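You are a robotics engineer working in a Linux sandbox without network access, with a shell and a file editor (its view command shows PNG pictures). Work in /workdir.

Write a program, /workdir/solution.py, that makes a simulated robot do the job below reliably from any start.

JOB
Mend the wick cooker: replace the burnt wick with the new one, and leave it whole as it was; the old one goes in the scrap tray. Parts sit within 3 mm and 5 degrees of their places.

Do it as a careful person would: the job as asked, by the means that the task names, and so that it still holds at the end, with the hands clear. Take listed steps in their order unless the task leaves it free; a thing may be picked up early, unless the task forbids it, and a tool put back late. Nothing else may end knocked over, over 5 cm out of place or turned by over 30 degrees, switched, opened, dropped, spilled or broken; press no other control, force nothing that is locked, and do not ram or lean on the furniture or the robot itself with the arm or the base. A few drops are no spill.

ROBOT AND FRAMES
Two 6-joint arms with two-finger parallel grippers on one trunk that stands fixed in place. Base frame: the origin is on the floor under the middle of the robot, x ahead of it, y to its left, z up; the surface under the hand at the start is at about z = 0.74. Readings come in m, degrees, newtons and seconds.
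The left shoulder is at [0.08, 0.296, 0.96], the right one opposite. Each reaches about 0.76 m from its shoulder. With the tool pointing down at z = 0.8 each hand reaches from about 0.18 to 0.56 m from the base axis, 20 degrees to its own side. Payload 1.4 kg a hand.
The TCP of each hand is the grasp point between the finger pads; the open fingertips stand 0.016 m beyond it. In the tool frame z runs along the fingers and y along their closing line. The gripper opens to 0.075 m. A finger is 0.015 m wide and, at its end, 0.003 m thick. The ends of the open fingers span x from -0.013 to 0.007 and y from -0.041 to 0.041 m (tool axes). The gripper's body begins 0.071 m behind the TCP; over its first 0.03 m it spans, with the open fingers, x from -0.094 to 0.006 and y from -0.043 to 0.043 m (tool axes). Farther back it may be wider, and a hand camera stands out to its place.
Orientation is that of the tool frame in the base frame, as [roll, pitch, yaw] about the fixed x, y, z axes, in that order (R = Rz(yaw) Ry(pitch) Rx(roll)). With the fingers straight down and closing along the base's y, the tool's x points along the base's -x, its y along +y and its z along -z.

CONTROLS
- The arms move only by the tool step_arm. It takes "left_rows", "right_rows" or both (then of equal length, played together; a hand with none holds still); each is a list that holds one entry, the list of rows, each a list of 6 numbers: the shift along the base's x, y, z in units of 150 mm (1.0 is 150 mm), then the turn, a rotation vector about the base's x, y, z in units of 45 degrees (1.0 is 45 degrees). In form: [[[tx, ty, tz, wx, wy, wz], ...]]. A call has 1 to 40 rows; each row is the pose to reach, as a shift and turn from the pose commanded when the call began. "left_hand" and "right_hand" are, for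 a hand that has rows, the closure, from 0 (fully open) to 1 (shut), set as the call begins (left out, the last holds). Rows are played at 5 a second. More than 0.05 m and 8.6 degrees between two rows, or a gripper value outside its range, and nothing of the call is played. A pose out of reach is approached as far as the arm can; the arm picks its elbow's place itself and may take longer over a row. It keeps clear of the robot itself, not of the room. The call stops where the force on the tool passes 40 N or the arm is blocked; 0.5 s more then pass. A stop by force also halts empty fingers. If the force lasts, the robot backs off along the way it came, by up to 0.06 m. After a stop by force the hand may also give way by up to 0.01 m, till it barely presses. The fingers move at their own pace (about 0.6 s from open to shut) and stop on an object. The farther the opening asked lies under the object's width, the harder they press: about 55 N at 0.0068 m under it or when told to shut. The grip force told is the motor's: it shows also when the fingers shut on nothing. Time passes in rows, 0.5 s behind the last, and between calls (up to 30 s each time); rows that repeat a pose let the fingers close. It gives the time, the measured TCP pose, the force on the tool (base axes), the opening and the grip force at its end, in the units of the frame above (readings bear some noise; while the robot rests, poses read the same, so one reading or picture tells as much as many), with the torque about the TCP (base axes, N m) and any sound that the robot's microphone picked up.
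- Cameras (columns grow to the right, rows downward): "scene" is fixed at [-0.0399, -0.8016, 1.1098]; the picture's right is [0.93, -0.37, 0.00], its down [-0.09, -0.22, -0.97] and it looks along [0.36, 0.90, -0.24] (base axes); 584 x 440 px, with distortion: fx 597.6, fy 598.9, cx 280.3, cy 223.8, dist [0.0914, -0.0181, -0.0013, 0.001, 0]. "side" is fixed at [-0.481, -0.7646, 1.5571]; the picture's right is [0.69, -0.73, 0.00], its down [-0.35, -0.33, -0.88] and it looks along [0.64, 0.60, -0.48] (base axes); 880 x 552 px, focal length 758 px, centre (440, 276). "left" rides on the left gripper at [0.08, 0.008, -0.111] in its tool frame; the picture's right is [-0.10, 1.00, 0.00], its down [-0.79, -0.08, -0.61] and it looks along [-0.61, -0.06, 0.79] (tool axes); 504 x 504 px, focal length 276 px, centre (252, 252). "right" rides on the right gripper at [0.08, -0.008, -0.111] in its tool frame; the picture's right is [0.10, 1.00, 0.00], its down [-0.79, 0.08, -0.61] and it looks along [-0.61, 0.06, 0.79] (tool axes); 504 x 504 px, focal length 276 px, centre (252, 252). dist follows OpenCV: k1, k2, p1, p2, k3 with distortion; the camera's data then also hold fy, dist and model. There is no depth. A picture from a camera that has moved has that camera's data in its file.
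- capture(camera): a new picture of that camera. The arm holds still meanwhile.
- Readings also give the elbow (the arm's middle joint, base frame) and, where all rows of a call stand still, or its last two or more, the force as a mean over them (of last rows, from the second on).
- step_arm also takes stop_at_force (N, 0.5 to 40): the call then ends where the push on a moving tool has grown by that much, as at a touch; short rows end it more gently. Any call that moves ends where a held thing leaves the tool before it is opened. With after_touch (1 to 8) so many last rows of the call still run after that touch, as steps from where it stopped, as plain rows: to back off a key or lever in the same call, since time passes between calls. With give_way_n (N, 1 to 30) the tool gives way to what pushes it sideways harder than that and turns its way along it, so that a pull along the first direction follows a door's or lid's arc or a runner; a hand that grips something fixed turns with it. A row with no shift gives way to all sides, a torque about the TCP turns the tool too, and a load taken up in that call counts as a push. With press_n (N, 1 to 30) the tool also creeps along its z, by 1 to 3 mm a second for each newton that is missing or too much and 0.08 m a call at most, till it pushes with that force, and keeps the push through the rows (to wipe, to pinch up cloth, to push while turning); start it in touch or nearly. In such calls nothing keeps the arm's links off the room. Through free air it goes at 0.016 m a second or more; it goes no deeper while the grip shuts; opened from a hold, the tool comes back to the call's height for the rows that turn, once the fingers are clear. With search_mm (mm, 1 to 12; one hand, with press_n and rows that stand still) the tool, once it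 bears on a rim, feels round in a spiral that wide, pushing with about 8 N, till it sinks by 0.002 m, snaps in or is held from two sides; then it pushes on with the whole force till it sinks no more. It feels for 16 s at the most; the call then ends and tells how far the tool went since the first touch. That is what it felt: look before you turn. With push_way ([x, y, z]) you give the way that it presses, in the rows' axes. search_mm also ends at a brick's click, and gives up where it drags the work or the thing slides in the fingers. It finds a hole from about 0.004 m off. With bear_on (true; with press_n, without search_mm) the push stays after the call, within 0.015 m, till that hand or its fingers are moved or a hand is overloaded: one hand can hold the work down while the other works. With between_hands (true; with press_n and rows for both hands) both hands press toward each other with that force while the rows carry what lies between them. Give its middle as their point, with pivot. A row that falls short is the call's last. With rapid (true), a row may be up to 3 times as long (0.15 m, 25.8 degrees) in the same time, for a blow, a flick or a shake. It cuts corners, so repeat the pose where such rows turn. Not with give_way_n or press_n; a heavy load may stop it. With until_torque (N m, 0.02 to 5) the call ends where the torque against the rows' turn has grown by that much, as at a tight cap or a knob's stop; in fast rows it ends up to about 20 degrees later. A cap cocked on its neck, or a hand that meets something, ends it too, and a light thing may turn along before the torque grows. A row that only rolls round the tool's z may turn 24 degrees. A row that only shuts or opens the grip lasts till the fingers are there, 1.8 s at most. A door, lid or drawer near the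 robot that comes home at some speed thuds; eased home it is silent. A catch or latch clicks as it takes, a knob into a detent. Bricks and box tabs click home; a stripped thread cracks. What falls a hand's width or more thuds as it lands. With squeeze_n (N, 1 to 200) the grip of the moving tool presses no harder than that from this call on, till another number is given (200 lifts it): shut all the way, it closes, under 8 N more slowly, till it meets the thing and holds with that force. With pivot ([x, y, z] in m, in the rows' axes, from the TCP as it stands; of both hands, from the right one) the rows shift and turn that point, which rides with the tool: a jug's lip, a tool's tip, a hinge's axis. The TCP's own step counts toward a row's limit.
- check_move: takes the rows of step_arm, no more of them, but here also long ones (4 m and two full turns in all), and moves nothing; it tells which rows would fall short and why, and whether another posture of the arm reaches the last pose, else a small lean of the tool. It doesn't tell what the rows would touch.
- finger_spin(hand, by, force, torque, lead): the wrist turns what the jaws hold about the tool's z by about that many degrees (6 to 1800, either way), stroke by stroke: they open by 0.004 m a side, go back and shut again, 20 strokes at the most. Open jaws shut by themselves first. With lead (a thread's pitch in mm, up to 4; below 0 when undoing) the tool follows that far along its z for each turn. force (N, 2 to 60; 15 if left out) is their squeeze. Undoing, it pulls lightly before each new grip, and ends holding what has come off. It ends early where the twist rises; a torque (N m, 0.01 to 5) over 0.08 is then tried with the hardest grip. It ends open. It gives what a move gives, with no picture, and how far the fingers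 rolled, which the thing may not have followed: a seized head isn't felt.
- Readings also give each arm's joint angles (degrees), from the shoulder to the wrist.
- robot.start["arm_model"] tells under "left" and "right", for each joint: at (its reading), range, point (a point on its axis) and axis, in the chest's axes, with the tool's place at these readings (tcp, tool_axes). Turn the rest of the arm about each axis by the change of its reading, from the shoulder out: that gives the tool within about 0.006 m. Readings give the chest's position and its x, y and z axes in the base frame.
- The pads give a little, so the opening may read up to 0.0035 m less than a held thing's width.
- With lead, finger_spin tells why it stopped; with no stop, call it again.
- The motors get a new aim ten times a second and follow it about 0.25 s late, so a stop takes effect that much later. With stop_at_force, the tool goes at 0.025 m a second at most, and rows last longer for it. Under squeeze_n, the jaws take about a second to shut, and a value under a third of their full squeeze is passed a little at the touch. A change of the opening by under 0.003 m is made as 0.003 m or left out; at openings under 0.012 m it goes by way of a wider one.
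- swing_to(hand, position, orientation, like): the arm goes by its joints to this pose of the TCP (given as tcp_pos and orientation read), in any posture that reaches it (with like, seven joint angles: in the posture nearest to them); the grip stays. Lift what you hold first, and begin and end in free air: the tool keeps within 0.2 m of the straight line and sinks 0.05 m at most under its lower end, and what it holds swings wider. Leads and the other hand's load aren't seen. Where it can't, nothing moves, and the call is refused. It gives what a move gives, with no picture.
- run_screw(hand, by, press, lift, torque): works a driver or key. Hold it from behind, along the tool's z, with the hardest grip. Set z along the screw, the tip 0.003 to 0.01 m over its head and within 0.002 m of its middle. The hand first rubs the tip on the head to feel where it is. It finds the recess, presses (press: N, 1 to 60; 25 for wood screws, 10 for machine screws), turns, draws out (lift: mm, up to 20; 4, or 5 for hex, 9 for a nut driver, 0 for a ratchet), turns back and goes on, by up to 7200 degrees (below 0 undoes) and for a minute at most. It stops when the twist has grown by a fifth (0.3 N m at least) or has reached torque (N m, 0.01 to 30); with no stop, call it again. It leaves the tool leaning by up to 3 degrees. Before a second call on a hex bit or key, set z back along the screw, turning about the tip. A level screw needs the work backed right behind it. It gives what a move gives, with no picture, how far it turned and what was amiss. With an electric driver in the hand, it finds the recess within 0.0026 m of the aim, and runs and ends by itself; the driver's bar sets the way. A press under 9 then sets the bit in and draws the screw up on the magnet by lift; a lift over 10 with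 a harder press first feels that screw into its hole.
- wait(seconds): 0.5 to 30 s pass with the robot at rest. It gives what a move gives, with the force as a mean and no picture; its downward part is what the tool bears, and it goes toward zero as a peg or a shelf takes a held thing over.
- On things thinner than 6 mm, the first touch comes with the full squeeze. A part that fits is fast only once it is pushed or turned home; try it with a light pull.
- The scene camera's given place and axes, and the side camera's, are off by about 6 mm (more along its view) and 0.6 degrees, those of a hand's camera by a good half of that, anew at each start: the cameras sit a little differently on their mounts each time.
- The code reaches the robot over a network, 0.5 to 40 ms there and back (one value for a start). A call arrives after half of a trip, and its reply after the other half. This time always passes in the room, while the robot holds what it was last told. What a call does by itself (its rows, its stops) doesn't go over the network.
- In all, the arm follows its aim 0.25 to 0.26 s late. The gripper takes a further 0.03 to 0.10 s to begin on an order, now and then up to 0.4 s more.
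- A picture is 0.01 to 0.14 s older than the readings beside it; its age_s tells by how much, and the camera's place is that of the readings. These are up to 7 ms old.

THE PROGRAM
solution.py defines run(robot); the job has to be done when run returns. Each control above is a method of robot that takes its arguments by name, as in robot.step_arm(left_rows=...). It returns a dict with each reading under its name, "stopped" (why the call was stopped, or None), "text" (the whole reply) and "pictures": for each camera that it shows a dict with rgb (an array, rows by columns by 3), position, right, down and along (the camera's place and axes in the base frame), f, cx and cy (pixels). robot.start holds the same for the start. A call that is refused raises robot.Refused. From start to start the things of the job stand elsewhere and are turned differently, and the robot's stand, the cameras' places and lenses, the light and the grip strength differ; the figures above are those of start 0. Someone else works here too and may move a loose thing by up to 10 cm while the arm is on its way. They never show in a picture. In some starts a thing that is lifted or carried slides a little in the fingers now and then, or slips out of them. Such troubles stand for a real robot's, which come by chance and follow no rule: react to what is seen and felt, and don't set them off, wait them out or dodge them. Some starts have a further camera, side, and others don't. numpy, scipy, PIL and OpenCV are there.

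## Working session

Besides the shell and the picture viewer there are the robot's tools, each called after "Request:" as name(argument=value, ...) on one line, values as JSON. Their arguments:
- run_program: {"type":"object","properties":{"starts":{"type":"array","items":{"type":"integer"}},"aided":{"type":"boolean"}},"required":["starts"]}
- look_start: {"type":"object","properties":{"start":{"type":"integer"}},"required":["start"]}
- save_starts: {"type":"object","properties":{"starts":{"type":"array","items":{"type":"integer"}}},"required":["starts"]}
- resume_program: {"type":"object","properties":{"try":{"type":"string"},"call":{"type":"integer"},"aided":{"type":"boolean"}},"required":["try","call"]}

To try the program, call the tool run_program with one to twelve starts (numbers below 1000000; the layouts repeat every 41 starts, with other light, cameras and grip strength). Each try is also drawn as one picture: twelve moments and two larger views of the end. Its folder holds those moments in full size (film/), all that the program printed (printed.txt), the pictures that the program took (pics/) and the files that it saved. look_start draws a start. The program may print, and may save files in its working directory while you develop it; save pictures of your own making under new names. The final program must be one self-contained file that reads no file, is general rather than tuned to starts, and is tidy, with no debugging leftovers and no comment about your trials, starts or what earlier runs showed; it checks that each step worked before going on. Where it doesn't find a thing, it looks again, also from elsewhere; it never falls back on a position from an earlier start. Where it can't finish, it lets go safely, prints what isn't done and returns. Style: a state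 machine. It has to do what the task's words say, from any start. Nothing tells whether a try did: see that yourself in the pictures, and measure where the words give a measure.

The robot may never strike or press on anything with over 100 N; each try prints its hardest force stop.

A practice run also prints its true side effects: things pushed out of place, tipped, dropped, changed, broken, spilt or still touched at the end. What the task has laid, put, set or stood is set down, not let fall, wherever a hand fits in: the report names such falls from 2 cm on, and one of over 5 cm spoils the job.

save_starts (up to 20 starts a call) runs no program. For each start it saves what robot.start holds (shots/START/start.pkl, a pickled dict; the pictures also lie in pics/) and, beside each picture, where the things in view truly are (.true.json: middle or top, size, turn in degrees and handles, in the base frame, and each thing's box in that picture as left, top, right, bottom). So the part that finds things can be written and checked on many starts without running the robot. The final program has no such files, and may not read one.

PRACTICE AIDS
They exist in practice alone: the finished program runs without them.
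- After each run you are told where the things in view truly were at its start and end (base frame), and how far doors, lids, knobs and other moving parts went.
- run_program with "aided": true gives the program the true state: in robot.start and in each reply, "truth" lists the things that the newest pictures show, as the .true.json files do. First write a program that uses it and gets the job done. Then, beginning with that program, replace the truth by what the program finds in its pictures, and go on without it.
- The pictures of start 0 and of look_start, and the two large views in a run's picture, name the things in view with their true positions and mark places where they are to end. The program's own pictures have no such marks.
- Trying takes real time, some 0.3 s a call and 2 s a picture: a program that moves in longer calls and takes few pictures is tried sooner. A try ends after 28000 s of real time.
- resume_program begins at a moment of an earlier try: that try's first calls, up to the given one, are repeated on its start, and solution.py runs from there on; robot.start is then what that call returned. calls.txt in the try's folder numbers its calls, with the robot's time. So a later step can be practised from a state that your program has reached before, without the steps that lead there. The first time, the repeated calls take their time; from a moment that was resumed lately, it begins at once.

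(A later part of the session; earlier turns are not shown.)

```bash
cd /workdir && for r in runs/027_*; do echo $r $(grep -c '!!' $r/log.txt); grep '!!' $r/log.txt | cut -c1-160; done; grep -c swing_to runs/027_*/calls.txt; cat src/25_parts.py
```

```text
runs/027_start329 0
runs/027_start330 1
[99 190s] !!TROUBLE the new wick isn't where it was
runs/027_start331 0
runs/027_start332 0
runs/027_start333 0
runs/027_start334 2
[6 6s] !!REFUSED it found no way there; nothing moved
[183 308s] !!TROUBLE the pan support has been moved
runs/027_start335 0
runs/027_start336 0
runs/027_start329/calls.txt:2
runs/027_start330/calls.txt:2
runs/027_start331/calls.txt:2
runs/027_start332/calls.txt:2
runs/027_start333/calls.txt:2
runs/027_start334/calls.txt:2
runs/027_start335/calls.txt:2
runs/027_start336/calls.txt:2
# ---------------------------------------------------------------- the things of the job

def cooker_shape():
    shape = Shape()
    shape.wall(0.095, 0.0044, 0.095, 0.0482)
    shape.wall(0.095, 0.0482, 0.089, DECK)
    shape.wall(0.0225, DECK, 0.0225, 0.0958)
    shape.wall(0.0225, 0.0958, 0.0185, TUBE_TOP)
    for radius, z in ((0.095, 0.0044), (0.095, 0.026), (0.095, 0.0482), (0.089, DECK),
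                      (0.0225, DECK), (0.0225, 0.0958), (0.0185, TUBE_TOP)):
        shape.circle(radius, z)
    shape.tube(0.0416, 0.046, DECK, COLLAR_TOP)
    for angle in LEG_ANGLES:
        leg = pose(polar(LEG_CIRCLE, angle))
        shape.tube(0, 0.0063, DECK, LEG_TOP, leg)
        shape.wall(0.0038, LEG_TOP, 0.0038, 0.1497, leg)
        shape.wall(0.0038, 0.1497, 0.0019, PIN_TOP, leg)
        shape.circle(0.0019, PIN_TOP, leg)
    shape.tube(0, 0.0119, DECK, 0.064, pose(polar(0.0682, 31)))
    spindle = pose([0, 0, 0.0623], rot([np.pi / 2, 0, 0]))
    shape.wall(0.0012, 0.046, 0.0012, 0.104, spindle)
    shape.tube(0, 0.0128, 0.104, 0.110, spindle)
    return shape


def tube_shape(bore, radius, height):
    shape = Shape()
    shape.tube(bore, radius, 0, height)
    return shape


def support_shape():
    shape = tube_shape(*SUPPORT_RING)
    for angle in BAR_ANGLES:
        bar = pose(rotation=rot_z(angle))
        shape.box([0, -0.0032, 0.0183], [0.0889, 0.0032, 0.0333], bar)
        shape.box([0.0681, -0.0032, 0.0058], [0.0889, 0.0032, 0.0193], bar)
    for angle in LEG_ANGLES:
        shape.circle(0.0043, 0.0063, pose(polar(LEG_CIRCLE, angle)))
    return shape


def chimney_shape():
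    shape = tube_shape(*CHIMNEY_TUBE)
    shape.tube(0, 0.0181, 0.079, 0.0795)
    shape.tube(0, 0.0076, 0.0795, 0.099)
    for angle in (0, 120, 240):
        shape.box([0.0171, -0.003, 0.079], [0.0363, 0.003, 0.0795], pose(rotation=rot_z(angle)))
    return shape


def wick_shape():
    shape = tube_shape(*WICK_TUBE)
    for z in (0.0281, 0.0333, 0.0347):
        shape.circle(0.028, z)
    return shape


def tray_shape():
    shape = Shape()
    corner, wall, height = 0.015, 0.002, TRAY_SIZE[2]
    for quarter in range(4):
        side = pose(rotation=rot_z(90 * quarter))
        x, y = np.roll(TRAY_SIZE[:2], quarter) / 2
        for inset, z in ((0, 0.006), (wall, height)):
            shape.line(*apply(side, [[x - inset, corner - y, z], [x - inset, y - corner, z]]))
            shape.circle(corner - inset, z, side @ pose([x - corner, y - corner, 0]), np.pi / 2)
        shape.hull(apply(side, box_corners([x - wall, corner / 2 - y, 0], [x, y - corner / 2, height])))
    shape.hull(box_corners([*(wall - TRAY_SIZE[:2] / 2), 0], [*(TRAY_SIZE[:2] / 2 - wall), TRAY_FLOOR]))
    return shape


def finger_edges(opening, side, frame):
    """The finger edges that a hand's own camera sees, put into the given frame."""
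    corners = 0.001 * np.array([
        [6.52, 2.08, 15.94], [6.37, 7.21, -11.63], [6.62, 22.1, -47.73], [5.56, -0.54, 14.48], [-5.39, 0.07, 15.96],
        [-17.28, 0.03, 2.25], [-56.04, 2.37, -42.27], [9.4, 2.71, -62.97], [7.17, 22.44, -61.43]])
    shape = Shape()
    shape.SPACING = 0.0015
    for sign in (-1, 1):
        finger = apply(frame, (corners + [0, opening / 2, 0]) * [1, sign, 1])
        heel = [(7, 8)] if (sign < 0) == (side == "left") else []
        for i, j in [(0, 1), (1, 2), (3, 4), (4, 5), (5, 6), (3, 7), (0, 3)] + heel:
            shape.line(finger[i], finger[j])
    return shape


@functools.cache
def hand_shape(opening, margin=0.0):
    """The fingers and the gripper's body, in the tool frame."""
    shape = Shape()
    outline = [(6.5, 16, 2.5), (-5.5, 16, 2.5), (7, -48, 22.5), (9, -63, 23), (-56, -42, 12), (-76, -63, 23)]
    finger = 0.001 * np.array([[x, y, z] for x, z, thickness in outline for y in (0, thickness)])
    finger += margin * np.sign(finger - [0, 0.001, 0])
    for sign in (-1, 1):
        shape.hull((finger + [0, opening / 2, 0]) * [1, sign, 1])
    half = max(0.048, opening / 2 + 0.024) + margin
    shape.hull(box_corners([-0.094, -half, -0.105], [0.010, half, -0.062 + margin]))
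    shape.wall(0.042, -0.23, 0.042, -0.105, pose([-0.042, 0, 0]))
    return shape


def camera_shape():
    """The hand camera and its stalk, in the tool frame."""
    shape = Shape()
    shape.hull(np.vstack([box_corners([0.068, -0.026, -0.135], [0.103, 0.026, -0.098]),
                          box_corners([-0.01, -0.01, -0.18], [0, 0.01, -0.15])]))
    return shape


@functools.cache
def trunk_shape():
    """The shelf on which the arms stand."""
    shape = Shape()
    shape.hull(box_corners([-0.05, -0.42, 0.84], [0.15, 0.42, 0.895]))
    return shape


def is_green(rgb, _):
    return (rgb[..., 1] > 1.25 * rgb[..., 0] + 4) & (rgb[..., 1] > rgb[..., 2])


def is_red(rgb, _):
    return rgb[..., 0] > 1.5 * np.maximum(rgb[..., 1], rgb[..., 2]) + 10


def is_pale(rgb, white):
    return rgb.min(axis=-1) > 0.45 * white


def is_dark(rgb, white):
    return rgb.mean(axis=-1) < 0.55 * white


def is_brass(rgb, _):
    return rgb[..., 0] > 1.45 * rgb[..., 2] + 4


class Thing:
    """A thing and where it is believed to be: on the table, on another thing or in a hand.

    marks: points of it that have the given colour; period: the turn after which it looks the same, 0 if it is round."""

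    def __init__(self, name, shape, colour=None, marks=None, period=360):
        self.name, self.shape = name, shape
        self.colour, self.marks, self.period = colour, marks, period
        self.parent, self.local = None, None
        self.last_seen, self.fallen, self.slack = None, False, 0.0

    @property
    def radius(self):
        return np.linalg.norm(self.shape.points[:, :2], axis=1).max()

    @property
    def known(self):
        return self.local is not None and (not isinstance(self.parent, Thing) or self.parent.known)

    @property
    def place(self):
        return self.local if self.parent is None else self.parent.place @ self.local

    def relative(self, place):
        local = place if self.parent is None else inverse(self.parent.place) @ place
        return pose(local[:3, 3], squared(local[:3, :3]))

    def put(self, place, parent=None):
        self.parent = parent
        self.local = self.relative(place)

    def lose(self):
        self.last_seen = self.place
        self.parent, self.local = None, None

    def lineage(self):
        """The thing itself and all that carries it."""
        if isinstance(self.parent, Thing):
            return [self, *self.parent.lineage()]
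        return [self] if self.parent is None else [self, self.parent]


class Part(Thing):
    """A part of the cooker that comes off.

    pad: the height at which it is pinched; width: what it measures there; opening and force: of the fingers.
    seat, entry, clear: the height of its foot over the cooker's when it sits, first engages and is drawn free."""

    def __init__(self, *looks, body, weight, pad, width, opening, force, seat, entry, clear):
        super().__init__(*looks)
        self.body, self.end_for_end = tube_shape(*body), pose(body[2] * UP, rot([np.pi, 0, 0]))
        self.weight, self.pad, self.width, self.opening, self.force = weight, pad, width, opening, force
        self.seat, self.entry, self.clear = seat, entry, clear
        self.top = self.shape.points[:, 2].max()
        self.failed_grasps, self.failed_spots = [], []

    @property
    def tipped(self):
        return tilt_of(self.place) > 25

    def rests(self, tilts, lifts=(0.0,)):
        """Poses of the body over a spot of the table: tilted in every direction, with its lowest point so high."""
        step, rests = 0.8 / np.hypot(self.radius, self.top / 2), []
        for tilt, lift in itertools.product(tilts, lifts):
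            count = max(1, round(360 * np.sin(np.radians(tilt)) / min(step, 15)))
            for k in range(count):
                turn = rot(polar(np.radians(tilt), 360 * k / count))
                cloud = self.body.cloud @ turn.T
                if lift + np.ptp(cloud[:, 2]) / 2 < PIN_TOP + 0.02:
                    rests.append(pose([*-cloud.mean(axis=0)[:2], lift - cloud[:, 2].min()], turn))
        return rests

    def grasp(self, heading, lean, along=0.0):
        """The tool's pose in the part's frame."""
        return pose(polar(along, heading, self.pad), tool_rotation(heading, lean)) @ pose([0, 0, -0.009])

    def fills(self, opening):
        """Whether fingers shut to this opening have the part between them."""
        return max(self.width / 2, self.width - 0.012) < opening < self.width + 0.006
```

View /workdir/runs/027_start335/film.png

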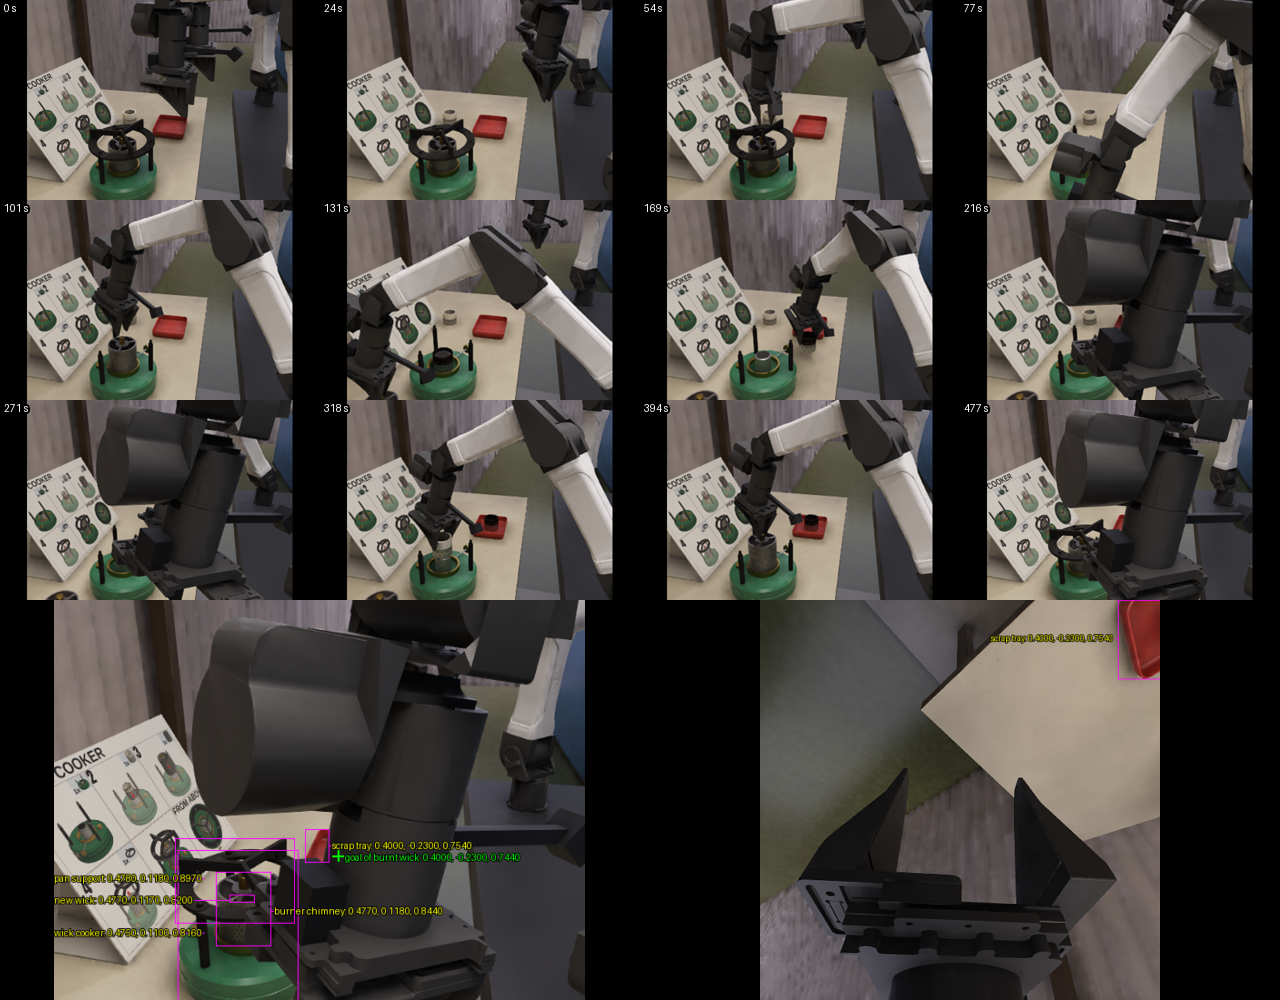

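Request:
run_program(starts=[337,338,339,340,341,342,343,344,345,346,347,348])

```text
start 337: the program ran to its end; ended at 504 s after 282 calls; force stops 0; side effects: none; picture: runs/028_start337/film.png
truly, at the start (base frame, m): wick cooker middle [0.516, 0.184, 0.816], turned -61.0 degrees; new wick middle [0.612, -0.068, 0.765], turned -132.0 degrees; burner chimney middle [0.522, 0.187, 0.844], turned -61.0 degrees; pan support middle [0.523, 0.188, 0.897], turned -61.0 degrees; burnt wick middle [0.522, 0.187, 0.82], turned -61.0 degrees; stove scrap top [0.4, -0.18, 0.744], turned -90.0 degrees; scrap tray middle [0.4, -0.18, 0.754], turned -90.0 degrees
truly, at the end (base frame, m): wick cooker middle [0.516, 0.184, 0.816], turned -61.0 degrees; new wick middle [0.523, 0.188, 0.82], turned -28.0 degrees; burner chimney middle [0.521, 0.188, 0.844], turned -61.0 degrees; pan support middle [0.522, 0.188, 0.897], turned -61.0 degrees; burnt wick middle [0.403, -0.18, 0.769], turned -120.0 degrees; stove scrap top [0.4, -0.18, 0.744], turned -90.0 degrees
take: the new wick isn't where it was
The cooker has its new wick and is whole again; the burnt wick is in the scrap tray.
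calls 282 looks 84 robot s 503.9 real s 664 cpu 49

start 338: the program ran to its end; ended at 505 s after 277 calls; force stops 0; side effects: none; picture: runs/028_start338/film.png
truly, at the start (base frame, m): wick cooker middle [0.463, 0.133, 0.816], turned -81.0 degrees; new wick middle [0.566, -0.241, 0.765], turned 167.0 degrees; burner chimney middle [0.471, 0.134, 0.844], turned -81.0 degrees; pan support middle [0.472, 0.135, 0.897], turned -81.0 degrees; burnt wick middle [0.471, 0.134, 0.82], turned -81.0 degrees; stove scrap top [0.4, -0.18, 0.744], turned -90.0 degrees; scrap tray middle [0.4, -0.18, 0.754], turned -90.0 degrees
truly, at the end (base frame, m): wick cooker middle [0.463, 0.133, 0.816], turned -81.0 degrees; new wick middle [0.471, 0.134, 0.82], turned -134.0 degrees; burner chimney middle [0.472, 0.135, 0.844], turned -81.0 degrees; pan support middle [0.472, 0.134, 0.897], turned -81.0 degrees; burnt wick middle [0.4, -0.183, 0.769], turned -114.0 degrees; stove scrap top [0.4, -0.18, 0.744], turned -90.0 degrees
fit: the right arm can't reach far enough
The cooker has its new wick and is whole again; the burnt wick is in the scrap tray.
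calls 277 looks 81 robot s 504.6 real s 690 cpu 63

start 339: the program ran to its end; ended at 348 s after 202 calls; force stops 0; side effects: none; picture: runs/028_start339/film.png
truly, at the start (base frame, m): wick cooker middle [0.472, 0.288, 0.816], turned -49.0 degrees; new wick middle [0.582, 0.042, 0.765], turned -7.0 degrees; burner chimney middle [0.478, 0.293, 0.844], turned -49.0 degrees; pan support middle [0.479, 0.293, 0.897], turned -49.0 degrees; burnt wick middle [0.478, 0.293, 0.82], turned -49.0 degrees; stove scrap top [0.4, -0.03, 0.744], turned -90.0 degrees; scrap tray middle [0.4, -0.03, 0.754], turned -90.0 degrees
truly, at the end (base frame, m): wick cooker middle [0.472, 0.288, 0.816], turned -49.0 degrees; new wick middle [0.477, 0.293, 0.82], turned 17.0 degrees; burner chimney middle [0.477, 0.292, 0.844], turned -49.0 degrees; pan support middle [0.478, 0.293, 0.897], turned -49.0 degrees; burnt wick middle [0.4, -0.028, 0.769], turned -93.0 degrees; stove scrap top [0.4, -0.03, 0.744], turned -90.0 degrees
The cooker has its new wick and is whole again; the burnt wick is in the scrap tray.
calls 202 looks 69 robot s 348.1 real s 471 cpu 27

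start 340: the program ran to its end; ended at 461 s after 267 calls; force stops 0; side effects: none; picture: runs/028_start340/film.png
truly, at the start (base frame, m): wick cooker middle [0.407, 0.172, 0.816], turned -60.0 degrees; new wick middle [0.478, -0.166, 0.765], turned 84.0 degrees; burner chimney middle [0.413, 0.176, 0.844], turned -60.0 degrees; pan support middle [0.414, 0.176, 0.897], turned -60.0 degrees; burnt wick middle [0.413, 0.176, 0.82], turned -60.0 degrees; stove scrap top [0.3, -0.23, 0.744], turned -90.0 degrees; scrap tray middle [0.3, -0.23, 0.754], turned -90.0 degrees
truly, at the end (base frame, m): wick cooker middle [0.407, 0.172, 0.816], turned -60.0 degrees; new wick middle [0.414, 0.176, 0.82], turned 150.0 degrees; burner chimney middle [0.413, 0.175, 0.844], turned -60.0 degrees; pan support middle [0.414, 0.176, 0.897], turned -60.0 degrees; burnt wick middle [0.303, -0.205, 0.769], turned -122.0 degrees; stove scrap top [0.3, -0.23, 0.744], turned -90.0 degrees; scrap tray middle [0.3, -0.23, 0.754], turned -90.0 degrees
set_down: the burnt wick can't stand there
reconsider: there is no way to move the burnt wick
The cooker has its new wick and is whole again; the burnt wick is in the scrap tray.
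calls 267 looks 83 robot s 461.2 real s 634 cpu 38

start 341: the program ran to its end; ended at 373 s after 217 calls; force stops 0; side effects: none; picture: runs/028_start341/film.png
truly, at the start (base frame, m): wick cooker middle [0.448, 0.225, 0.816], turned -92.0 degrees; new wick middle [0.643, 0.173, 0.765], turned -159.0 degrees; burner chimney middle [0.455, 0.225, 0.844], turned -92.0 degrees; pan support middle [0.456, 0.225, 0.897], turned -92.0 degrees; burnt wick middle [0.455, 0.225, 0.82], turned -92.0 degrees; stove scrap top [0.4, -0.03, 0.744], turned -90.0 degrees; scrap tray middle [0.4, -0.03, 0.754], turned -90.0 degrees
truly, at the end (base frame, m): wick cooker middle [0.448, 0.225, 0.816], turned -92.0 degrees; new wick middle [0.456, 0.225, 0.82], turned 124.0 degrees; burner chimney middle [0.456, 0.225, 0.844], turned -92.0 degrees; pan support middle [0.457, 0.224, 0.897], turned -92.0 degrees; burnt wick middle [0.399, -0.032, 0.769], turned -106.0 degrees; stove scrap top [0.4, -0.03, 0.744], turned -90.0 degrees
The cooker has its new wick and is whole again; the burnt wick is in the scrap tray.
calls 217 looks 70 robot s 372.9 real s 527 cpu 26

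start 342: the program ran to its end; ended at 375 s after 220 calls; force stops 0; side effects: none; picture: runs/028_start342/film.png
truly, at the start (base frame, m): wick cooker middle [0.392, 0.158, 0.816], turned -104.0 degrees; new wick middle [0.331, -0.025, 0.765], turned -21.0 degrees; burner chimney middle [0.399, 0.156, 0.844], turned -104.0 degrees; pan support middle [0.4, 0.156, 0.897], turned -104.0 degrees; burnt wick middle [0.399, 0.156, 0.82], turned -104.0 degrees; stove scrap top [0.25, -0.23, 0.744], turned -90.0 degrees; scrap tray middle [0.25, -0.23, 0.754], turned -90.0 degrees; cooker leaflet middle [0.669, -0.019, 0.873], turned -93.0 degrees
truly, at the end (base frame, m): wick cooker middle [0.392, 0.158, 0.816], turned -104.0 degrees; new wick middle [0.4, 0.156, 0.82], turned -13.0 degrees; burner chimney middle [0.398, 0.157, 0.844], turned -104.0 degrees; pan support middle [0.4, 0.156, 0.897], turned -103.0 degrees; burnt wick middle [0.252, -0.233, 0.769], turned -150.0 degrees; stove scrap top [0.25, -0.23, 0.744], turned -90.0 degrees; scrap tray middle [0.25, -0.23, 0.754], turned -90.0 degrees
The cooker has its new wick and is whole again; the burnt wick is in the scrap tray.
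calls 220 looks 69 robot s 375.4 real s 529 cpu 25

start 343: the program ran to its end; ended at 374 s after 218 calls; force stops 0; side effects: none; picture: runs/028_start343/film.png
truly, at the start (base frame, m): wick cooker middle [0.475, 0.311, 0.816], turned -106.0 degrees; new wick middle [0.508, 0.018, 0.765], turned 117.0 degrees; burner chimney middle [0.482, 0.309, 0.844], turned -106.0 degrees; pan support middle [0.483, 0.309, 0.897], turned -106.0 degrees; burnt wick middle [0.482, 0.309, 0.82], turned -106.0 degrees; stove scrap top [0.35, -0.08, 0.744], turned -90.0 degrees; scrap tray middle [0.35, -0.08, 0.754], turned -90.0 degrees
truly, at the end (base frame, m): wick cooker middle [0.475, 0.311, 0.816], turned -106.0 degrees; new wick middle [0.481, 0.309, 0.82], turned 147.0 degrees; burner chimney middle [0.481, 0.31, 0.844], turned -106.0 degrees; pan support middle [0.483, 0.309, 0.897], turned -106.0 degrees; burnt wick middle [0.348, -0.078, 0.769], turned -161.0 degrees; stove scrap top [0.35, -0.08, 0.744], turned -90.0 degrees
The cooker has its new wick and is whole again; the burnt wick is in the scrap tray.
calls 218 looks 69 robot s 374.4 real s 528 cpu 36

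start 344: the program ran to its end; ended at 455 s after 255 calls; force stops 0; side effects: none; picture: runs/028_start344/film.png
truly, at the start (base frame, m): wick cooker middle [0.45, 0.172, 0.816], turned -48.0 degrees; new wick middle [0.58, -0.064, 0.765], turned -40.0 degrees; burner chimney middle [0.456, 0.177, 0.844], turned -48.0 degrees; pan support middle [0.457, 0.178, 0.897], turned -48.0 degrees; burnt wick middle [0.456, 0.177, 0.82], turned -48.0 degrees; stove scrap top [0.35, -0.08, 0.744], turned -90.0 degrees; scrap tray middle [0.35, -0.08, 0.754], turned -90.0 degrees
truly, at the end (base frame, m): wick cooker middle [0.45, 0.172, 0.816], turned -48.0 degrees; new wick middle [0.457, 0.178, 0.82], turned 38.0 degrees; burner chimney middle [0.455, 0.177, 0.844], turned -48.0 degrees; pan support middle [0.456, 0.179, 0.897], turned -48.0 degrees; burnt wick middle [0.35, -0.081, 0.769], turned -63.0 degrees; stove scrap top [0.35, -0.08, 0.744], turned -90.0 degrees
take: the pan support isn't where it was
The cooker has its new wick and is whole again; the burnt wick is in the scrap tray.
calls 255 looks 79 robot s 455.2 real s 611 cpu 35

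start 345: the program ran to its end; ended at 379 s after 225 calls; force stops 0; side effects: none; picture: runs/028_start345/film.png
truly, at the start (base frame, m): wick cooker middle [0.446, 0.197, 0.816], turned -135.0 degrees; new wick middle [0.478, 0.001, 0.765], turned 30.0 degrees; burner chimney middle [0.451, 0.192, 0.844], turned -135.0 degrees; pan support middle [0.452, 0.192, 0.897], turned -135.0 degrees; burnt wick middle [0.451, 0.192, 0.82], turned -135.0 degrees; stove scrap top [0.35, -0.13, 0.744], turned -90.0 degrees; scrap tray middle [0.35, -0.13, 0.754], turned -90.0 degrees
truly, at the end (base frame, m): wick cooker middle [0.446, 0.197, 0.816], turned -135.0 degrees; new wick middle [0.451, 0.192, 0.82], turned 50.0 degrees; burner chimney middle [0.452, 0.192, 0.844], turned -135.0 degrees; pan support middle [0.452, 0.192, 0.897], turned -135.0 degrees; burnt wick middle [0.351, -0.13, 0.769], turned -175.0 degrees; stove scrap top [0.35, -0.13, 0.744], turned -90.0 degrees
The cooker has its new wick and is whole again; the burnt wick is in the scrap tray.
calls 225 looks 71 robot s 378.6 real s 532 cpu 28

start 346: the program ran to its end; ended at 388 s after 220 calls; force stops 0; side effects: none; picture: runs/028_start346/film.png
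truly, at the start (base frame, m): wick cooker middle [0.478, 0.19, 0.816], turned -36.0 degrees; new wick middle [0.508, -0.035, 0.765], turned -139.0 degrees; burner chimney middle [0.482, 0.196, 0.844], turned -36.0 degrees; pan support middle [0.483, 0.197, 0.897], turned -36.0 degrees; burnt wick middle [0.482, 0.196, 0.82], turned -36.0 degrees; stove scrap top [0.4, -0.18, 0.744], turned -90.0 degrees; scrap tray middle [0.4, -0.18, 0.754], turned -90.0 degrees
truly, at the end (base frame, m): wick cooker middle [0.478, 0.19, 0.816], turned -36.0 degrees; new wick middle [0.482, 0.196, 0.82], turned -135.0 degrees; burner chimney middle [0.482, 0.196, 0.844], turned -36.0 degrees; pan support middle [0.482, 0.197, 0.897], turned -36.0 degrees; burnt wick middle [0.4, -0.18, 0.769], turned -100.0 degrees; stove scrap top [0.4, -0.18, 0.744], turned -90.0 degrees; scrap tray middle [0.4, -0.18, 0.754], turned -90.0 degrees
take: the left arm stopped in row 9 (left hand): the held thing left the tool; the commanded pose is now the measured one
The cooker has its new wick and is whole again; the burnt wick is in the scrap tray.
calls 220 looks 75 robot s 388.4 real s 534 cpu 33

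start 347: the program ran to its end; ended at 427 s after 243 calls; force stops 0; side effects: none; picture: runs/028_start347/film.png
truly, at the start (base frame, m): wick cooker middle [0.416, 0.264, 0.816], turned -53.0 degrees; new wick middle [0.52, 0.023, 0.765], turned 93.0 degrees; burner chimney middle [0.422, 0.268, 0.844], turned -53.0 degrees; pan support middle [0.423, 0.269, 0.897], turned -53.0 degrees; burnt wick middle [0.422, 0.268, 0.82], turned -53.0 degrees; stove scrap top [0.35, -0.03, 0.744], turned -90.0 degrees; scrap tray middle [0.35, -0.03, 0.754], turned -90.0 degrees
truly, at the end (base frame, m): wick cooker middle [0.416, 0.264, 0.816], turned -53.0 degrees; new wick middle [0.423, 0.268, 0.82], turned 139.0 degrees; burner chimney middle [0.424, 0.268, 0.844], turned -53.0 degrees; pan support middle [0.423, 0.269, 0.897], turned -53.0 degrees; burnt wick middle [0.349, -0.031, 0.769], turned -117.0 degrees; stove scrap top [0.35, -0.03, 0.744], turned -90.0 degrees
take: the left arm stopped in row 6 (left hand): the held thing left the tool; the commanded pose is now the measured one
The cooker has its new wick and is whole again; the burnt wick is in the scrap tray.
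calls 243 looks 75 robot s 427.1 real s 579 cpu 37

start 348: the program ran to its end; ended at 387 s after 236 calls; force stops 0; side effects: none; picture: runs/028_start348/film.png
truly, at the start (base frame, m): wick cooker middle [0.353, 0.26, 0.816], turned -93.0 degrees; new wick middle [0.482, 0.013, 0.765], turned 92.0 degrees; burner chimney middle [0.361, 0.259, 0.844], turned -93.0 degrees; pan support middle [0.361, 0.259, 0.897], turned -93.0 degrees; burnt wick middle [0.361, 0.259, 0.82], turned -93.0 degrees; stove scrap top [0.3, -0.03, 0.744], turned -90.0 degrees; scrap tray middle [0.3, -0.03, 0.754], turned -90.0 degrees
truly, at the end (base frame, m): wick cooker middle [0.353, 0.26, 0.816], turned -93.0 degrees; new wick middle [0.36, 0.259, 0.82], turned 98.0 degrees; burner chimney middle [0.36, 0.26, 0.844], turned -93.0 degrees; pan support middle [0.362, 0.259, 0.897], turned -93.0 degrees; burnt wick middle [0.299, -0.028, 0.769], turned -119.0 degrees; stove scrap top [0.3, -0.03, 0.744], turned -90.0 degrees
The cooker has its new wick and is whole again; the burnt wick is in the scrap tray.
calls 236 looks 73 robot s 386.6 real s 531 cpu 25
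```

```bash
cd /workdir && cat ev.sh; grep -n '!!\|==\| plan ' runs/028_start340/log.txt | cut -c1-170
```

```text
#!/bin/sh
# ev.sh run from to : condensed events
awk -v a=$2 -v b=$3 '{n=substr($1,2)+0; if(n>=a&&n<=b)print}' runs/$1*/log.txt | grep -v "follow\|settle\|pulse\|TEXT\|== recover\|fit cooker q[^|]*$" | sed -E 's/ off \[.*//; s/^\[([0-9]*) [0-9]*s\]/\1/; s/ d\[[^]]*\]//g; s/fit cooker[^|]*\|/fit/; s/\.[0-9]([] ])/\1/g; s/ +/ /g' | awk '/LOOK/{if(l)print l; l=$0; next} /fit/&&l{sub(/^[0-9]+ /,""); l=l " :" $0; next} {if(l)print l; l=""; print} END{if(l)print l}' | cut -c1-${4:-170}
35:[21 42s]  plan pan support left cost 2.3 lean 20 swing -0 to table [365.0 430.0 740.0]
36:[21 42s] == pick left pan support 
57:[34 65s]  plan pan support left cost 1.8 lean 20 swing -0 to table [365.0 430.0 740.0]
58:[34 65s] == set_down left  
72:[44 85s]  plan chimney left cost 1.7 lean 20 swing -0 to table [275.0 40.0 740.0]
73:[44 85s] == pick left chimney 
94:[57 108s]  plan chimney left cost 1.3 lean 20 swing -0 to table [275.0 40.0 740.0]
95:[57 108s] == set_down left  
107:[65 123s]  plan burnt wick left cost 1.5 lean 30 swing 0 to scrap tray [312.7 -225.9 744.1]
108:[65 123s] == pick left burnt wick 
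130:[79 148s]  plan burnt wick left cost 0.6 lean 30 swing 0 to scrap tray [312.7 -225.9 744.1]
131:[79 148s] == set_down left scrap tray 
143:[88 172s] !!TROUBLE the burnt wick can't stand there
144:[88 172s] == recover left
149:[91 178s] == recover right
150:[91 178s]  plan burnt wick NONE
151:[91 178s] !!TROUBLE there is no way to move the burnt wick
152:[91 178s] == recover left
157:[94 184s] == recover right
158:[94 184s]  plan burnt wick left cost 2.1 lean 30 swing -0 to scrap tray [304.4 -194.3 744.1]
159:[94 184s] == set_down left scrap tray 
176:[106 203s]  plan new wick right cost 0.9 lean 20 swing 0 to table [395.0 -65.0 740.0]
177:[106 203s] == pick right new wick 
201:[123 236s]  plan new wick right cost 0.9 lean 20 swing -0 to table [395.0 -65.0 740.0]
202:[123 236s] == set_down right  
215:[132 250s]  plan new wick left cost 0.4 lean 20 swing 20 to cooker [413.6 181.4 794.9]
216:[132 250s] == pick left new wick 
239:[152 285s]  plan new wick left cost 0.4 lean 20 swing 20 to cooker [413.6 181.4 794.9]
240:[152 285s] == seat left 
273:[178 325s]  plan chimney left cost 0.3 lean 20 swing 20 to cooker [414.0 181.7 794.9]
274:[178 325s] == pick left chimney 
296:[192 346s]  plan chimney left cost 0.3 lean 20 swing 20 to cooker [414.0 181.7 794.9]
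297:[192 346s] == seat left 
335:[221 386s]  plan pan support left cost 0.7 lean 20 swing -9 to cooker [414.0 182.4 879.9]
336:[221 386s] == pick left pan support 
357:[234 406s]  plan pan support left cost 0.7 lean 20 swing -9 to cooker [414.0 182.4 879.9]
358:[234 406s] == seat left 
396:[261 442s] == inspect
```

```bash
cd /workdir && grep -n '!!\|==\| plan ' runs/028_start338/log.txt | cut -c1-170
```

```text
30:[20 39s]  plan pan support left cost 2.7 lean 20 swing 0 to table [425.0 385.0 740.0]
31:[20 39s] == pick left pan support 
52:[34 67s]  plan pan support left cost 1.7 lean 20 swing -0 to table [425.0 385.0 740.0]
53:[34 67s] == set_down left  
67:[44 89s]  plan chimney left cost 2.0 lean 20 swing 0 to table [575.0 310.0 740.0]
68:[44 89s] == pick left chimney 
89:[57 111s]  plan chimney left cost 1.8 lean 20 swing -0 to table [575.0 295.0 740.0]
90:[57 111s] == set_down left  
104:[67 131s]  plan burnt wick left cost 2.7 lean 35 swing -0 to scrap tray [416.8 -177.8 744.2]
105:[67 131s] == pick left burnt wick 
127:[81 163s]  plan burnt wick left cost 1.0 lean 34 swing -0 to scrap tray [416.8 -177.8 744.2]
128:[81 163s] == set_down left scrap tray 
145:[94 191s]  plan new wick right cost 3.9 lean 35 swing 0 to cooker [473.1 135.6 795.0]
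146:[94 191s] == pick right new wick 
172:[112 226s]  plan new wick right cost 3.0 lean 35 swing -0 to cooker [473.1 135.6 795.0]
173:[112 226s] == seat right 
188:[123 252s] !!TROUBLE the right arm can't reach far enough
189:[123 252s] == recover left
190:[123 252s] == recover right
194:[125 257s]  plan new wick right cost 2.3 lean 35 swing 0 to table [380.0 -5.0 740.0]
195:[125 257s] == set_down right  
212:[138 282s]  plan new wick left cost 0.1 lean 20 swing 0 to cooker [496.5 142.6 795.4]
213:[138 282s] == pick left new wick 
236:[154 312s]  plan new wick left cost 0.1 lean 20 swing -0 to cooker [496.5 142.6 795.4]
237:[154 312s] == seat left 
275:[186 356s]  plan chimney left cost 0.1 lean 20 swing -1 to cooker [475.2 138.3 795.3]
276:[186 356s] == pick left chimney 
298:[200 377s]  plan chimney left cost 0.1 lean 20 swing -0 to cooker [475.2 138.3 795.3]
299:[200 377s] == seat left 
336:[231 418s]  plan pan support left cost 0.9 lean 20 swing 34 to cooker [474.8 138.9 880.3]
337:[231 418s] == pick left pan support 
359:[247 441s]  plan pan support left cost 0.8 lean 20 swing 33 to cooker [474.8 138.9 880.3]
360:[247 441s] == seat left 
389:[271 482s] == inspect
```

```bash
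cd /workdir && cat src/60_plan.py
```

```text
# ---------------------------------------------------------------- planning

Goal = collections.namedtuple("Goal", "cost parent place pitch")    # pitch: 0 upright, 90 lying, None just as placed
Plan = collections.namedtuple("Plan", "cost arm grasp parent place")

LEANS = (20, 25, 15, 30, 10, 35, 40, 45, 50)
SWINGS = (0, 20, -20, 40, -40, 60, -60, 80, -80)
HOVER = 0.055           # the hand waits this far above a grasp
MARGIN = 0.018          # the room kept when crossing
KEEP_OUT = 0.008        # the robot keeps a hand that much farther from itself
HEADROOM = 0.026        # the room kept under a load
CRUISE = TABLE + 0.21   # the empty hand crosses the table no lower


def shortfall(value, wanted, scale):
    """A cost that grows as the value falls under what is wanted."""
    return (np.maximum(wanted - value, 0) / scale) ** 2


class Planner:
    """Chooses arms, grasps, spots and ways that are within reach and clear of everything known."""

    def __init__(self, scene, arms):
        self.scene, self.arms = scene, arms
        self.camera, self.trunk = camera_shape(), trunk_shape()

    def clearance(self, tool, opening, load=None, ignore=None):
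        """The least room between the hand, its camera and its load, and all that stands about."""
        movers = [(hand_shape(round(opening, 3)), tool, KEEP_OUT), (self.camera, tool, 0.0)]
        if load:
            movers.append((load.shape, tool @ load.local, 0.0))
        fixed = [(thing.shape, thing.place) for thing in self.scene.standing() if thing is not ignore]
        return min(min(apply(place, shape.cloud)[:, 2].min() - TABLE - 0.003,
                       gap(shape, place, self.trunk, np.eye(4)) - keep_out,
                       *(gap(shape, place, *other) for other in fixed))
                   for shape, place, keep_out in movers)

    # ---- grasps and spots

    def effort(self, arm, part, place, grasp, on_cooker):
        """The cost of pinching the part at this place and of rising from there; infinite where it can't be done."""
        tool, rise = place @ grasp, max(HOVER, part.clear - part.seat) + 0.005 if on_cooker else HOVER
        low = arm.joints(tool) if arm.distance_to(tool[:3, 3]) < 0.7 else None
        high = None if low is None else arm.joints(shifted(tool, rise * UP), low)
        if high is None:
            return np.inf
        elbow, elbow_low = np.degrees([min(low[2], high[2]), low[2]])
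        way = [shifted(tool, z * UP) for z in (0, 0.01, rise / 2, rise)]
        rooms = [self.clearance(step, part.opening, ignore=part) for step in way]
        own = min(gap(hand_shape(part.opening), step, part.shape, place) for step in way)
        least_elbow, least_room = (27, -0.003) if part.fallen else (36, 0.003)
        if elbow < least_elbow or min(rooms) < least_room or own < 0:
            return np.inf
        cost = (shortfall(elbow, 55, 14) + shortfall(elbow_low, 54, 6) + shortfall(min(rooms[1:]), 0.016, 0.006)
                + shortfall(min(rooms), 0.003, 0.001) + shortfall(own, 0.006, 0.002) * part.tipped)
        if on_cooker and part is not self.scene.support:
            behind = heading_of(tool) + 180 - turn_of(self.scene.cooker.place)
            cost += max(1 - min(abs(wrap(behind - leg)) for leg in LEG_ANGLES) / 30, 0)
        return cost

    @staticmethod
    def slant(tool):
        """The cost of the hand's attitude: it works best leaning a little forward and closing level."""
        lean, roll = lean_of(tool), 90 - angle_between(tool[:3, 1], UP)
        if not -52 < lean < 72 or abs(roll) > 55:
            return np.inf
        return max(((lean - 20) / 10) ** 2 * (lean > 20), (20 - lean) / 10) / 2 + (roll / 12) ** 2

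    def grasps(self, arm, part):
        """Ways to pinch the part, each with its cost."""
        if part.parent is arm:
            return [(0.0, inverse(part.local))]
        ahead = arm.heading_to(part.place[:3, 3])
        if part is self.scene.support:
            ways = [(bar + back, sign * (along + further)) for back, sign, along in ((0, 1, 0.022), (180, -1, 0.026))
                    for bar in BAR_ANGLES for further in ((0, 0.015, 0.03) if part.fallen else (0,))]
        elif part.tipped:
            ways = [(bearing(part.place[2, :3]) + turn, 0.0) for turn in range(0, 360, 15)]
        else:
            ways = [(ahead - turn_of(part.place) + aside, 0.0) for aside in SWINGS]
        grasps, leans = [], range(-180, 180, 5) if part.fallen else LEANS
        for (heading, along), lean in itertools.product(ways, leans):
            grasp = part.grasp(heading, lean, along)
            tool = part.place @ grasp
            aside = wrap(heading_of(tool) - ahead)
            if abs(aside) < (125 if part.tipped else 79):
                failures = sum(np.abs(difference(tool, failed) / spread(0.015, 0.015, 12, 15)).max() < 1
                               for failed in part.failed_grasps)
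                off_middle = shortfall(0.026, abs(along), 0.015)
                grasps.append((self.slant(tool) + (aside / 35) ** 2 + off_middle + 2 * failures ** 3, grasp))
        return [(cost, grasp) for cost, grasp in grasps if cost < np.inf]

    def placings(self, arm, part, grasp, goal):
        """The ways to put the part at the goal with this grasp, each with its cost."""
        rest = goal.place
        if goal.pitch:
            lying = rot(np.radians(goal.pitch) * unit(grasp[:3, 1] * [1, 1, 0]))
            rest = pose(rest[:3, 3] + part.radius * UP - lying[:, 2] * part.top / 2, lying)
        cost = goal.cost + self.slant(rest @ grasp)
        ahead = wrap(arm.heading_to(goal.place[:3, 3]) - heading_of(rest @ grasp))
        if cost == np.inf:
            return []
        if goal.pitch is None:
            return [(cost + (ahead / 35) ** 2, rest)]
        local = inverse(goal.place) @ rest
        return [(cost + (aside / 35) ** 2, goal.place @ pose(rotation=rot_z(ahead + aside)) @ local)
                for aside in (SWINGS[-2:] if goal.pitch else SWINGS)]

    def choose(self, part, goals):
        """The cheapest way for one arm to bring the part to one of the goals, or None."""
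        efforts, best = {}, None

        def effort(arm, place, grasp, parent):
            key = arm.side, ((place @ grasp).round(3) + 0.0).tobytes(), (place[:3, 2].round(2) + 0.0).tobytes()
            if key not in efforts:
                efforts[key] = self.effort(arm, part, place, grasp, parent is self.scene.cooker)
            return efforts[key]

        arms = [part.parent] if isinstance(part.parent, Arm) else self.arms
        for first, arm, grasp in sorted(((cost, arm, grasp) for arm in arms for cost, grasp in self.grasps(arm, part)),
                                        key=lambda option: option[0]):
            options = sorted(((cost, goal.parent, place) for goal in goals(arm)
                              for cost, place in self.placings(arm, part, grasp, goal)), key=lambda option: option[0])
            for k, (cost, parent, place) in enumerate(options):
                if k == 0 and part.parent is not arm and (best is None or first + cost < best.cost):
                    first += effort(arm, part.place, grasp, part.parent)
                if first + cost >= (best.cost if best else np.inf):
                    break
                cost += first + effort(arm, place, grasp, parent)
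                if cost < (best.cost if best else np.inf):
                    best = Plan(cost, arm, grasp, parent, place)
        return best

    def plan(self, part, home, in_stages=True):
        """How to bring the part to its home or, with none, aside; if home is out of easy reach, a stage toward it."""
        if home is None:
            return self.choose(part, self.table_spots(part)) or self.lay_across(part)
        goals = self.tray_spots(part) if home is self.scene.tray else self.seats(part)
        plan = self.choose(part, lambda arm: goals)
        if plan is None or in_stages and plan.cost > 4.5:
            stage = self.choose(part, self.table_spots(part, home.place[:3, 3]))
            onward = stage and np.linalg.norm((stage.place - part.place)[:2, 3]) > 0.05
            if stage and (plan is None or onward and stage.cost + 2 < plan.cost):
                return stage
        return plan

    def lay_across(self, part):
        """How to lay a tipped part where the next grasp can stand it up: in the open, across the arm's reach."""
        if part.tipped and part is not self.scene.support:
            return self.choose(part, self.table_spots(part, pitches=(90, -90), wanted=0.12))
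        return None

    def seats(self, part):
        """The part's place on the cooker, turned as it was if at all possible."""
        cooker, pitch = self.scene.cooker, None if part.period else 0
        return [Goal(12.0 * (turn > 0), cooker, cooker.place @ pose(part.seat * UP, rot_z(turn)), pitch)
                for turn in range(0, 360, part.period or 360)]

    def tray_spots(self, part):
        """Places near the middle of the tray."""
        tray, goals = self.scene.tray, []
        for x, y in itertools.product((-0.025, 0, 0.025), (-0.01, 0, 0.01)):
            place = tray.place @ pose([x, y, TRAY_FLOOR])
            failures = sum(np.linalg.norm(place[:3, 3] - spot) < 0.015 for spot in part.failed_spots)
            goals.append(Goal((x / 0.02) ** 2 + (y / 0.01) ** 2 + 4 * failures, tray, place, 0))
        return goals

    def table_spots(self, part, onward=None, pitches=(0,), wanted=0.05):
        """Free spots of the table: out of the way, or handy for bringing the part on to the given point."""
        scene = self.scene
        points = scene.table.points[::3, ::3].reshape(-1, 3)
        room = scene.table.room()[::3, ::3].ravel() + 0.008
        for thing in scene.standing():
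            if thing is not part:
                room = np.minimum(room, np.linalg.norm((points - thing.place[:3, 3])[:, :2], axis=1) - thing.radius)
        points, room = points[room > part.radius + 0.018], room[room > part.radius + 0.018] - part.radius

        def away(centre):
            return np.linalg.norm((points - centre)[:, :2], axis=1)

        def strain(distance):
            return shortfall(0.49, distance, 0.05) + shortfall(distance, 0.33, 0.04)

        cost = shortfall(room, wanted, wanted / 2.5) + away(part.place[:3, 3]) / 0.15
        for spot in part.failed_spots:
            cost += 4 * (away(spot) < 0.06)
        if onward is None:
            for thing in (scene.tray, scene.fresh):
                if thing.known and thing.parent is None and thing is not part:
                    cost += shortfall(away(thing.place[:3, 3]), 0.22 + part.radius, 0.05)
        else:
            cost += np.min([strain(np.maximum(away(arm.chain.points[0]), arm.distance_to(onward) + 0.03))
                            for arm in self.arms], axis=0)

        @functools.cache
        def goals(arm):
            total = cost + strain(away(arm.chain.points[0]))
            spots = best_apart([(-total[k], pose(points[k])) for k in np.argsort(total)[:150]], 8, 0.035)
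            return [Goal(total[away(spot[:3, 3]).argmin()], None, spot, pitch) for spot in spots for pitch in pitches]

        return goals

    # ---- ways

    def outlook(self, arm, point, aside):
        """A pose of the tool from which its camera has the point well in view, or None."""
        heading = arm.heading_to(point) + aside
        for lean, distance in itertools.product((10, 20, 30, 0, 40), (0.3, 0.36, 0.42, 0.48)):
            turn = tool_rotation(heading, lean)
            eye = point - distance * tool_rotation(heading, lean + 20)[:, 2]
            tool = pose(eye - turn @ arm.mount[:3, 3], turn)
            fits = tool[2, 3] > CRUISE and arm.distance_to(tool[:3, 3]) > 0.2 and arm.joints(tool) is not None
            if fits and self.clearance(tool, arm.opening, arm.load) > 0.025:
                return tool
        return None

    def outlooks(self, point):
        """Arms and poses from which to look at the point, the nearer arm first."""
        looks = ((arm, self.outlook(arm, point, aside)) for aside in (0, 45, -45)
                 for arm in sorted(self.arms, key=lambda arm: arm.distance_to(point)))
        return ((arm, tool) for arm, tool in looks if tool is not None)

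    def raised(self, arm, tool, height, near):
        """Joint angles for the pose lifted to the height; drawn in or, if empty, righted as far as reach demands."""
        inward, turn = -polar(1, arm.heading_to(tool[:3, 3])), righting(tool)
        shares = (0,) if arm.load or np.linalg.norm(turn) < 0.1 else (0, 0.5, 1)
        for pull, share in itertools.product(np.arange(0, 0.25, 0.02), shares):
            q = arm.joints(nudged(tool, np.r_[max(height - tool[2, 3], 0) * UP + pull * inward, share * turn]), near)
            if q is not None:
                return q
        return None

    def way_out(self, arm):
        """Joint angles that work the load up and free of what it leant on, step by step to where it has most room."""
        path, tool = [arm.q], arm.place
        while len(path) < 20 and self.clearance(tool, arm.opening, arm.load) < MARGIN + 0.004:
            options = []
            for shift, share in itertools.product([np.zeros(3), *ring_points(0.005, 0, 6)], (0, 1)):
                step = nudged(tool, np.r_[shift + 0.008 * UP, share * 0.07 * unit(righting(tool))])
                q = arm.joints(step, path[-1])
                if q is not None:
                    options.append((self.clearance(step, arm.opening, arm.load) - 0.0005 * shift.any(), q, step))
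            if not options:
                break
            _, q, tool = max(options, key=lambda option: option[0])
            path.append(q)
        return path[1:]

    def route(self, arm, target):
        """A safe way to the pose, as joint angles for a rise, a crossing and a descent; or None."""
        end = arm.joints(target)
        if end is None:
            return None
        ends = [min(self.clearance(tool, arm.opening, arm.load) - 0.003, MARGIN) for tool in (arm.place, target)]
        pace = 0.015 if arm.load else 0.03
        for margin in (MARGIN, MARGIN / 2):

            def safe(q):
                tool = arm.chain.forward(q)[0]
                needed = min(margin, *(room + 0.3 * np.linalg.norm((tool - stop)[:2, 3])
                                       for room, stop in zip(ends, (arm.place, target))))
                return self.clearance(tool, arm.opening, arm.load) >= needed

            crossings = self.low_crossings(arm, target, safe) if arm.load else self.high_crossings(arm, target, end)
            for crossing in crossings:
                rise = arm.line(arm.chain.forward(crossing[0])[0], pace)
                legs = [rise, crossing, arm.line(target, pace, crossing[-1])]
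                if all(leg and all(map(safe, leg)) for leg in legs):
                    starts = [arm.q, crossing[0], crossing[-1]]
                    return [leg for leg, start in zip(legs, starts) if np.abs(leg[-1] - start).max() > 0.003]
        return None

    def high_crossings(self, arm, target, end):
        """Level ways for the empty hand, the lowest first."""
        lowest = min(arm.place[2, 3], target[2, 3])
        if np.linalg.norm((target - arm.place)[:2, 3]) > 0.06:
            lowest = max(lowest, CRUISE)
        for height in np.arange(lowest, max(lowest, 1.04) + 0.001, 0.01):
            a, b = self.raised(arm, arm.place, height, arm.q), self.raised(arm, target, height, end)
            if a is not None and b is not None:
                yield list(np.linspace(a, b, 2 + int(np.abs(b - a).max() / 0.075)))

    def skyline(self, load):
        """For each cell of the table, how high the load's underside has to be when it passes there."""
        scene = self.scene
        heights = np.where(scene.table.room([load, *scene.standing()]) < load.radius / 2, 0.16, 0.035)
        for thing in scene.standing():
            reach = load.radius + (0.014 if scene.cooker in thing.lineage() else 0.04)
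            heights = np.maximum(heights, scene.table.tops(thing, reach) + HEADROOM)
        return heights

    def low_crossings(self, arm, target, safe):
        """Ways, straight or round one corner, that keep the load close over what lies under it; the lowest first.

        A load that has to be righted turns on the way, before it or after it."""
        load, skyline = arm.load, self.skyline(arm.load)
        start, end = load.place, target @ load.local
        a, b, turn = start[:3, 3], end[:3, 3], difference(end, start)[3:]

        def track(corner):
            marks = np.cumsum([0, np.linalg.norm((corner - a)[:2]) + 1e-6, np.linalg.norm((b - corner)[:2]) + 1e-6])
            steps = np.linspace(0, marks[-1], 2 + int(max(marks[-1], 0.15 * np.linalg.norm(turn)) / 0.012))
            points = np.transpose([np.interp(steps, marks, values) for values in zip(a, corner, b)])
            points[:, 2] = TABLE + skyline[self.scene.table.cells(points)]
            return points

        def exposure(points):
            """The length of a way, weighted by how high it runs."""
            points = np.vstack([a, points, b])
            heights = (points[1:, 2] + points[:-1, 2]) / 2 - TABLE
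            return np.linalg.norm(np.diff(points, axis=0), axis=1) @ (heights + 0.04)

        straight = track((a + b) / 2)
        corners = table_grid(0.025, (a + b) / 2, np.linalg.norm(b - a) / 2 + 0.08)
        farthest = max(0.52, arm.distance_to(a), arm.distance_to(b))
        bent = best_apart([(-exposure(track(corner)), pose(corner)) for corner in corners
                           if 0.26 < arm.distance_to(corner) < farthest], 5, 0.04)
        tracks = sorted([straight, *(track(corner[:3, 3]) for corner in bent)], key=exposure)
        timings = [(0, 1), (1, 1), (0, 0)] if np.linalg.norm(turn[:2]) > 0.2 else [(0, 1)]
        for points, (first, last) in itertools.product(tracks, timings):
            turns = [rot(share * turn) @ start[:3, :3] for share in np.linspace(first, last, len(points))]
            crossing = self.skim(arm, points, turns, safe)
            if crossing:
                yield crossing

    def skim(self, arm, points, turns, safe):
        """Joint angles that take the load's underside along the points, or as much higher as is safe; or None."""
        tools, heights, q = [], [], arm.q
        for point, turn in zip(points, turns):
            tools.append(pose(point - (arm.load.shape.cloud @ turn[2]).min() * UP, turn) @ inverse(arm.load.local))
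            for height in tools[-1][2, 3] + np.arange(0, 0.15, 0.01):
                q = self.raised(arm, tools[-1], height, q)
                if q is None:
                    return None
                if safe(q):
                    break
            heights.append(height)
        path = []
        for tool, height in zip(tools, maximum_filter1d(heights, 3)):
            q = self.raised(arm, tool, height, path[-1] if path else arm.q)
            leg = q is not None and (arm.line(arm.chain.forward(q)[0], 0.015, path[-1]) if path else [q])
            if not leg:
                return None
            path += leg
        return path
```

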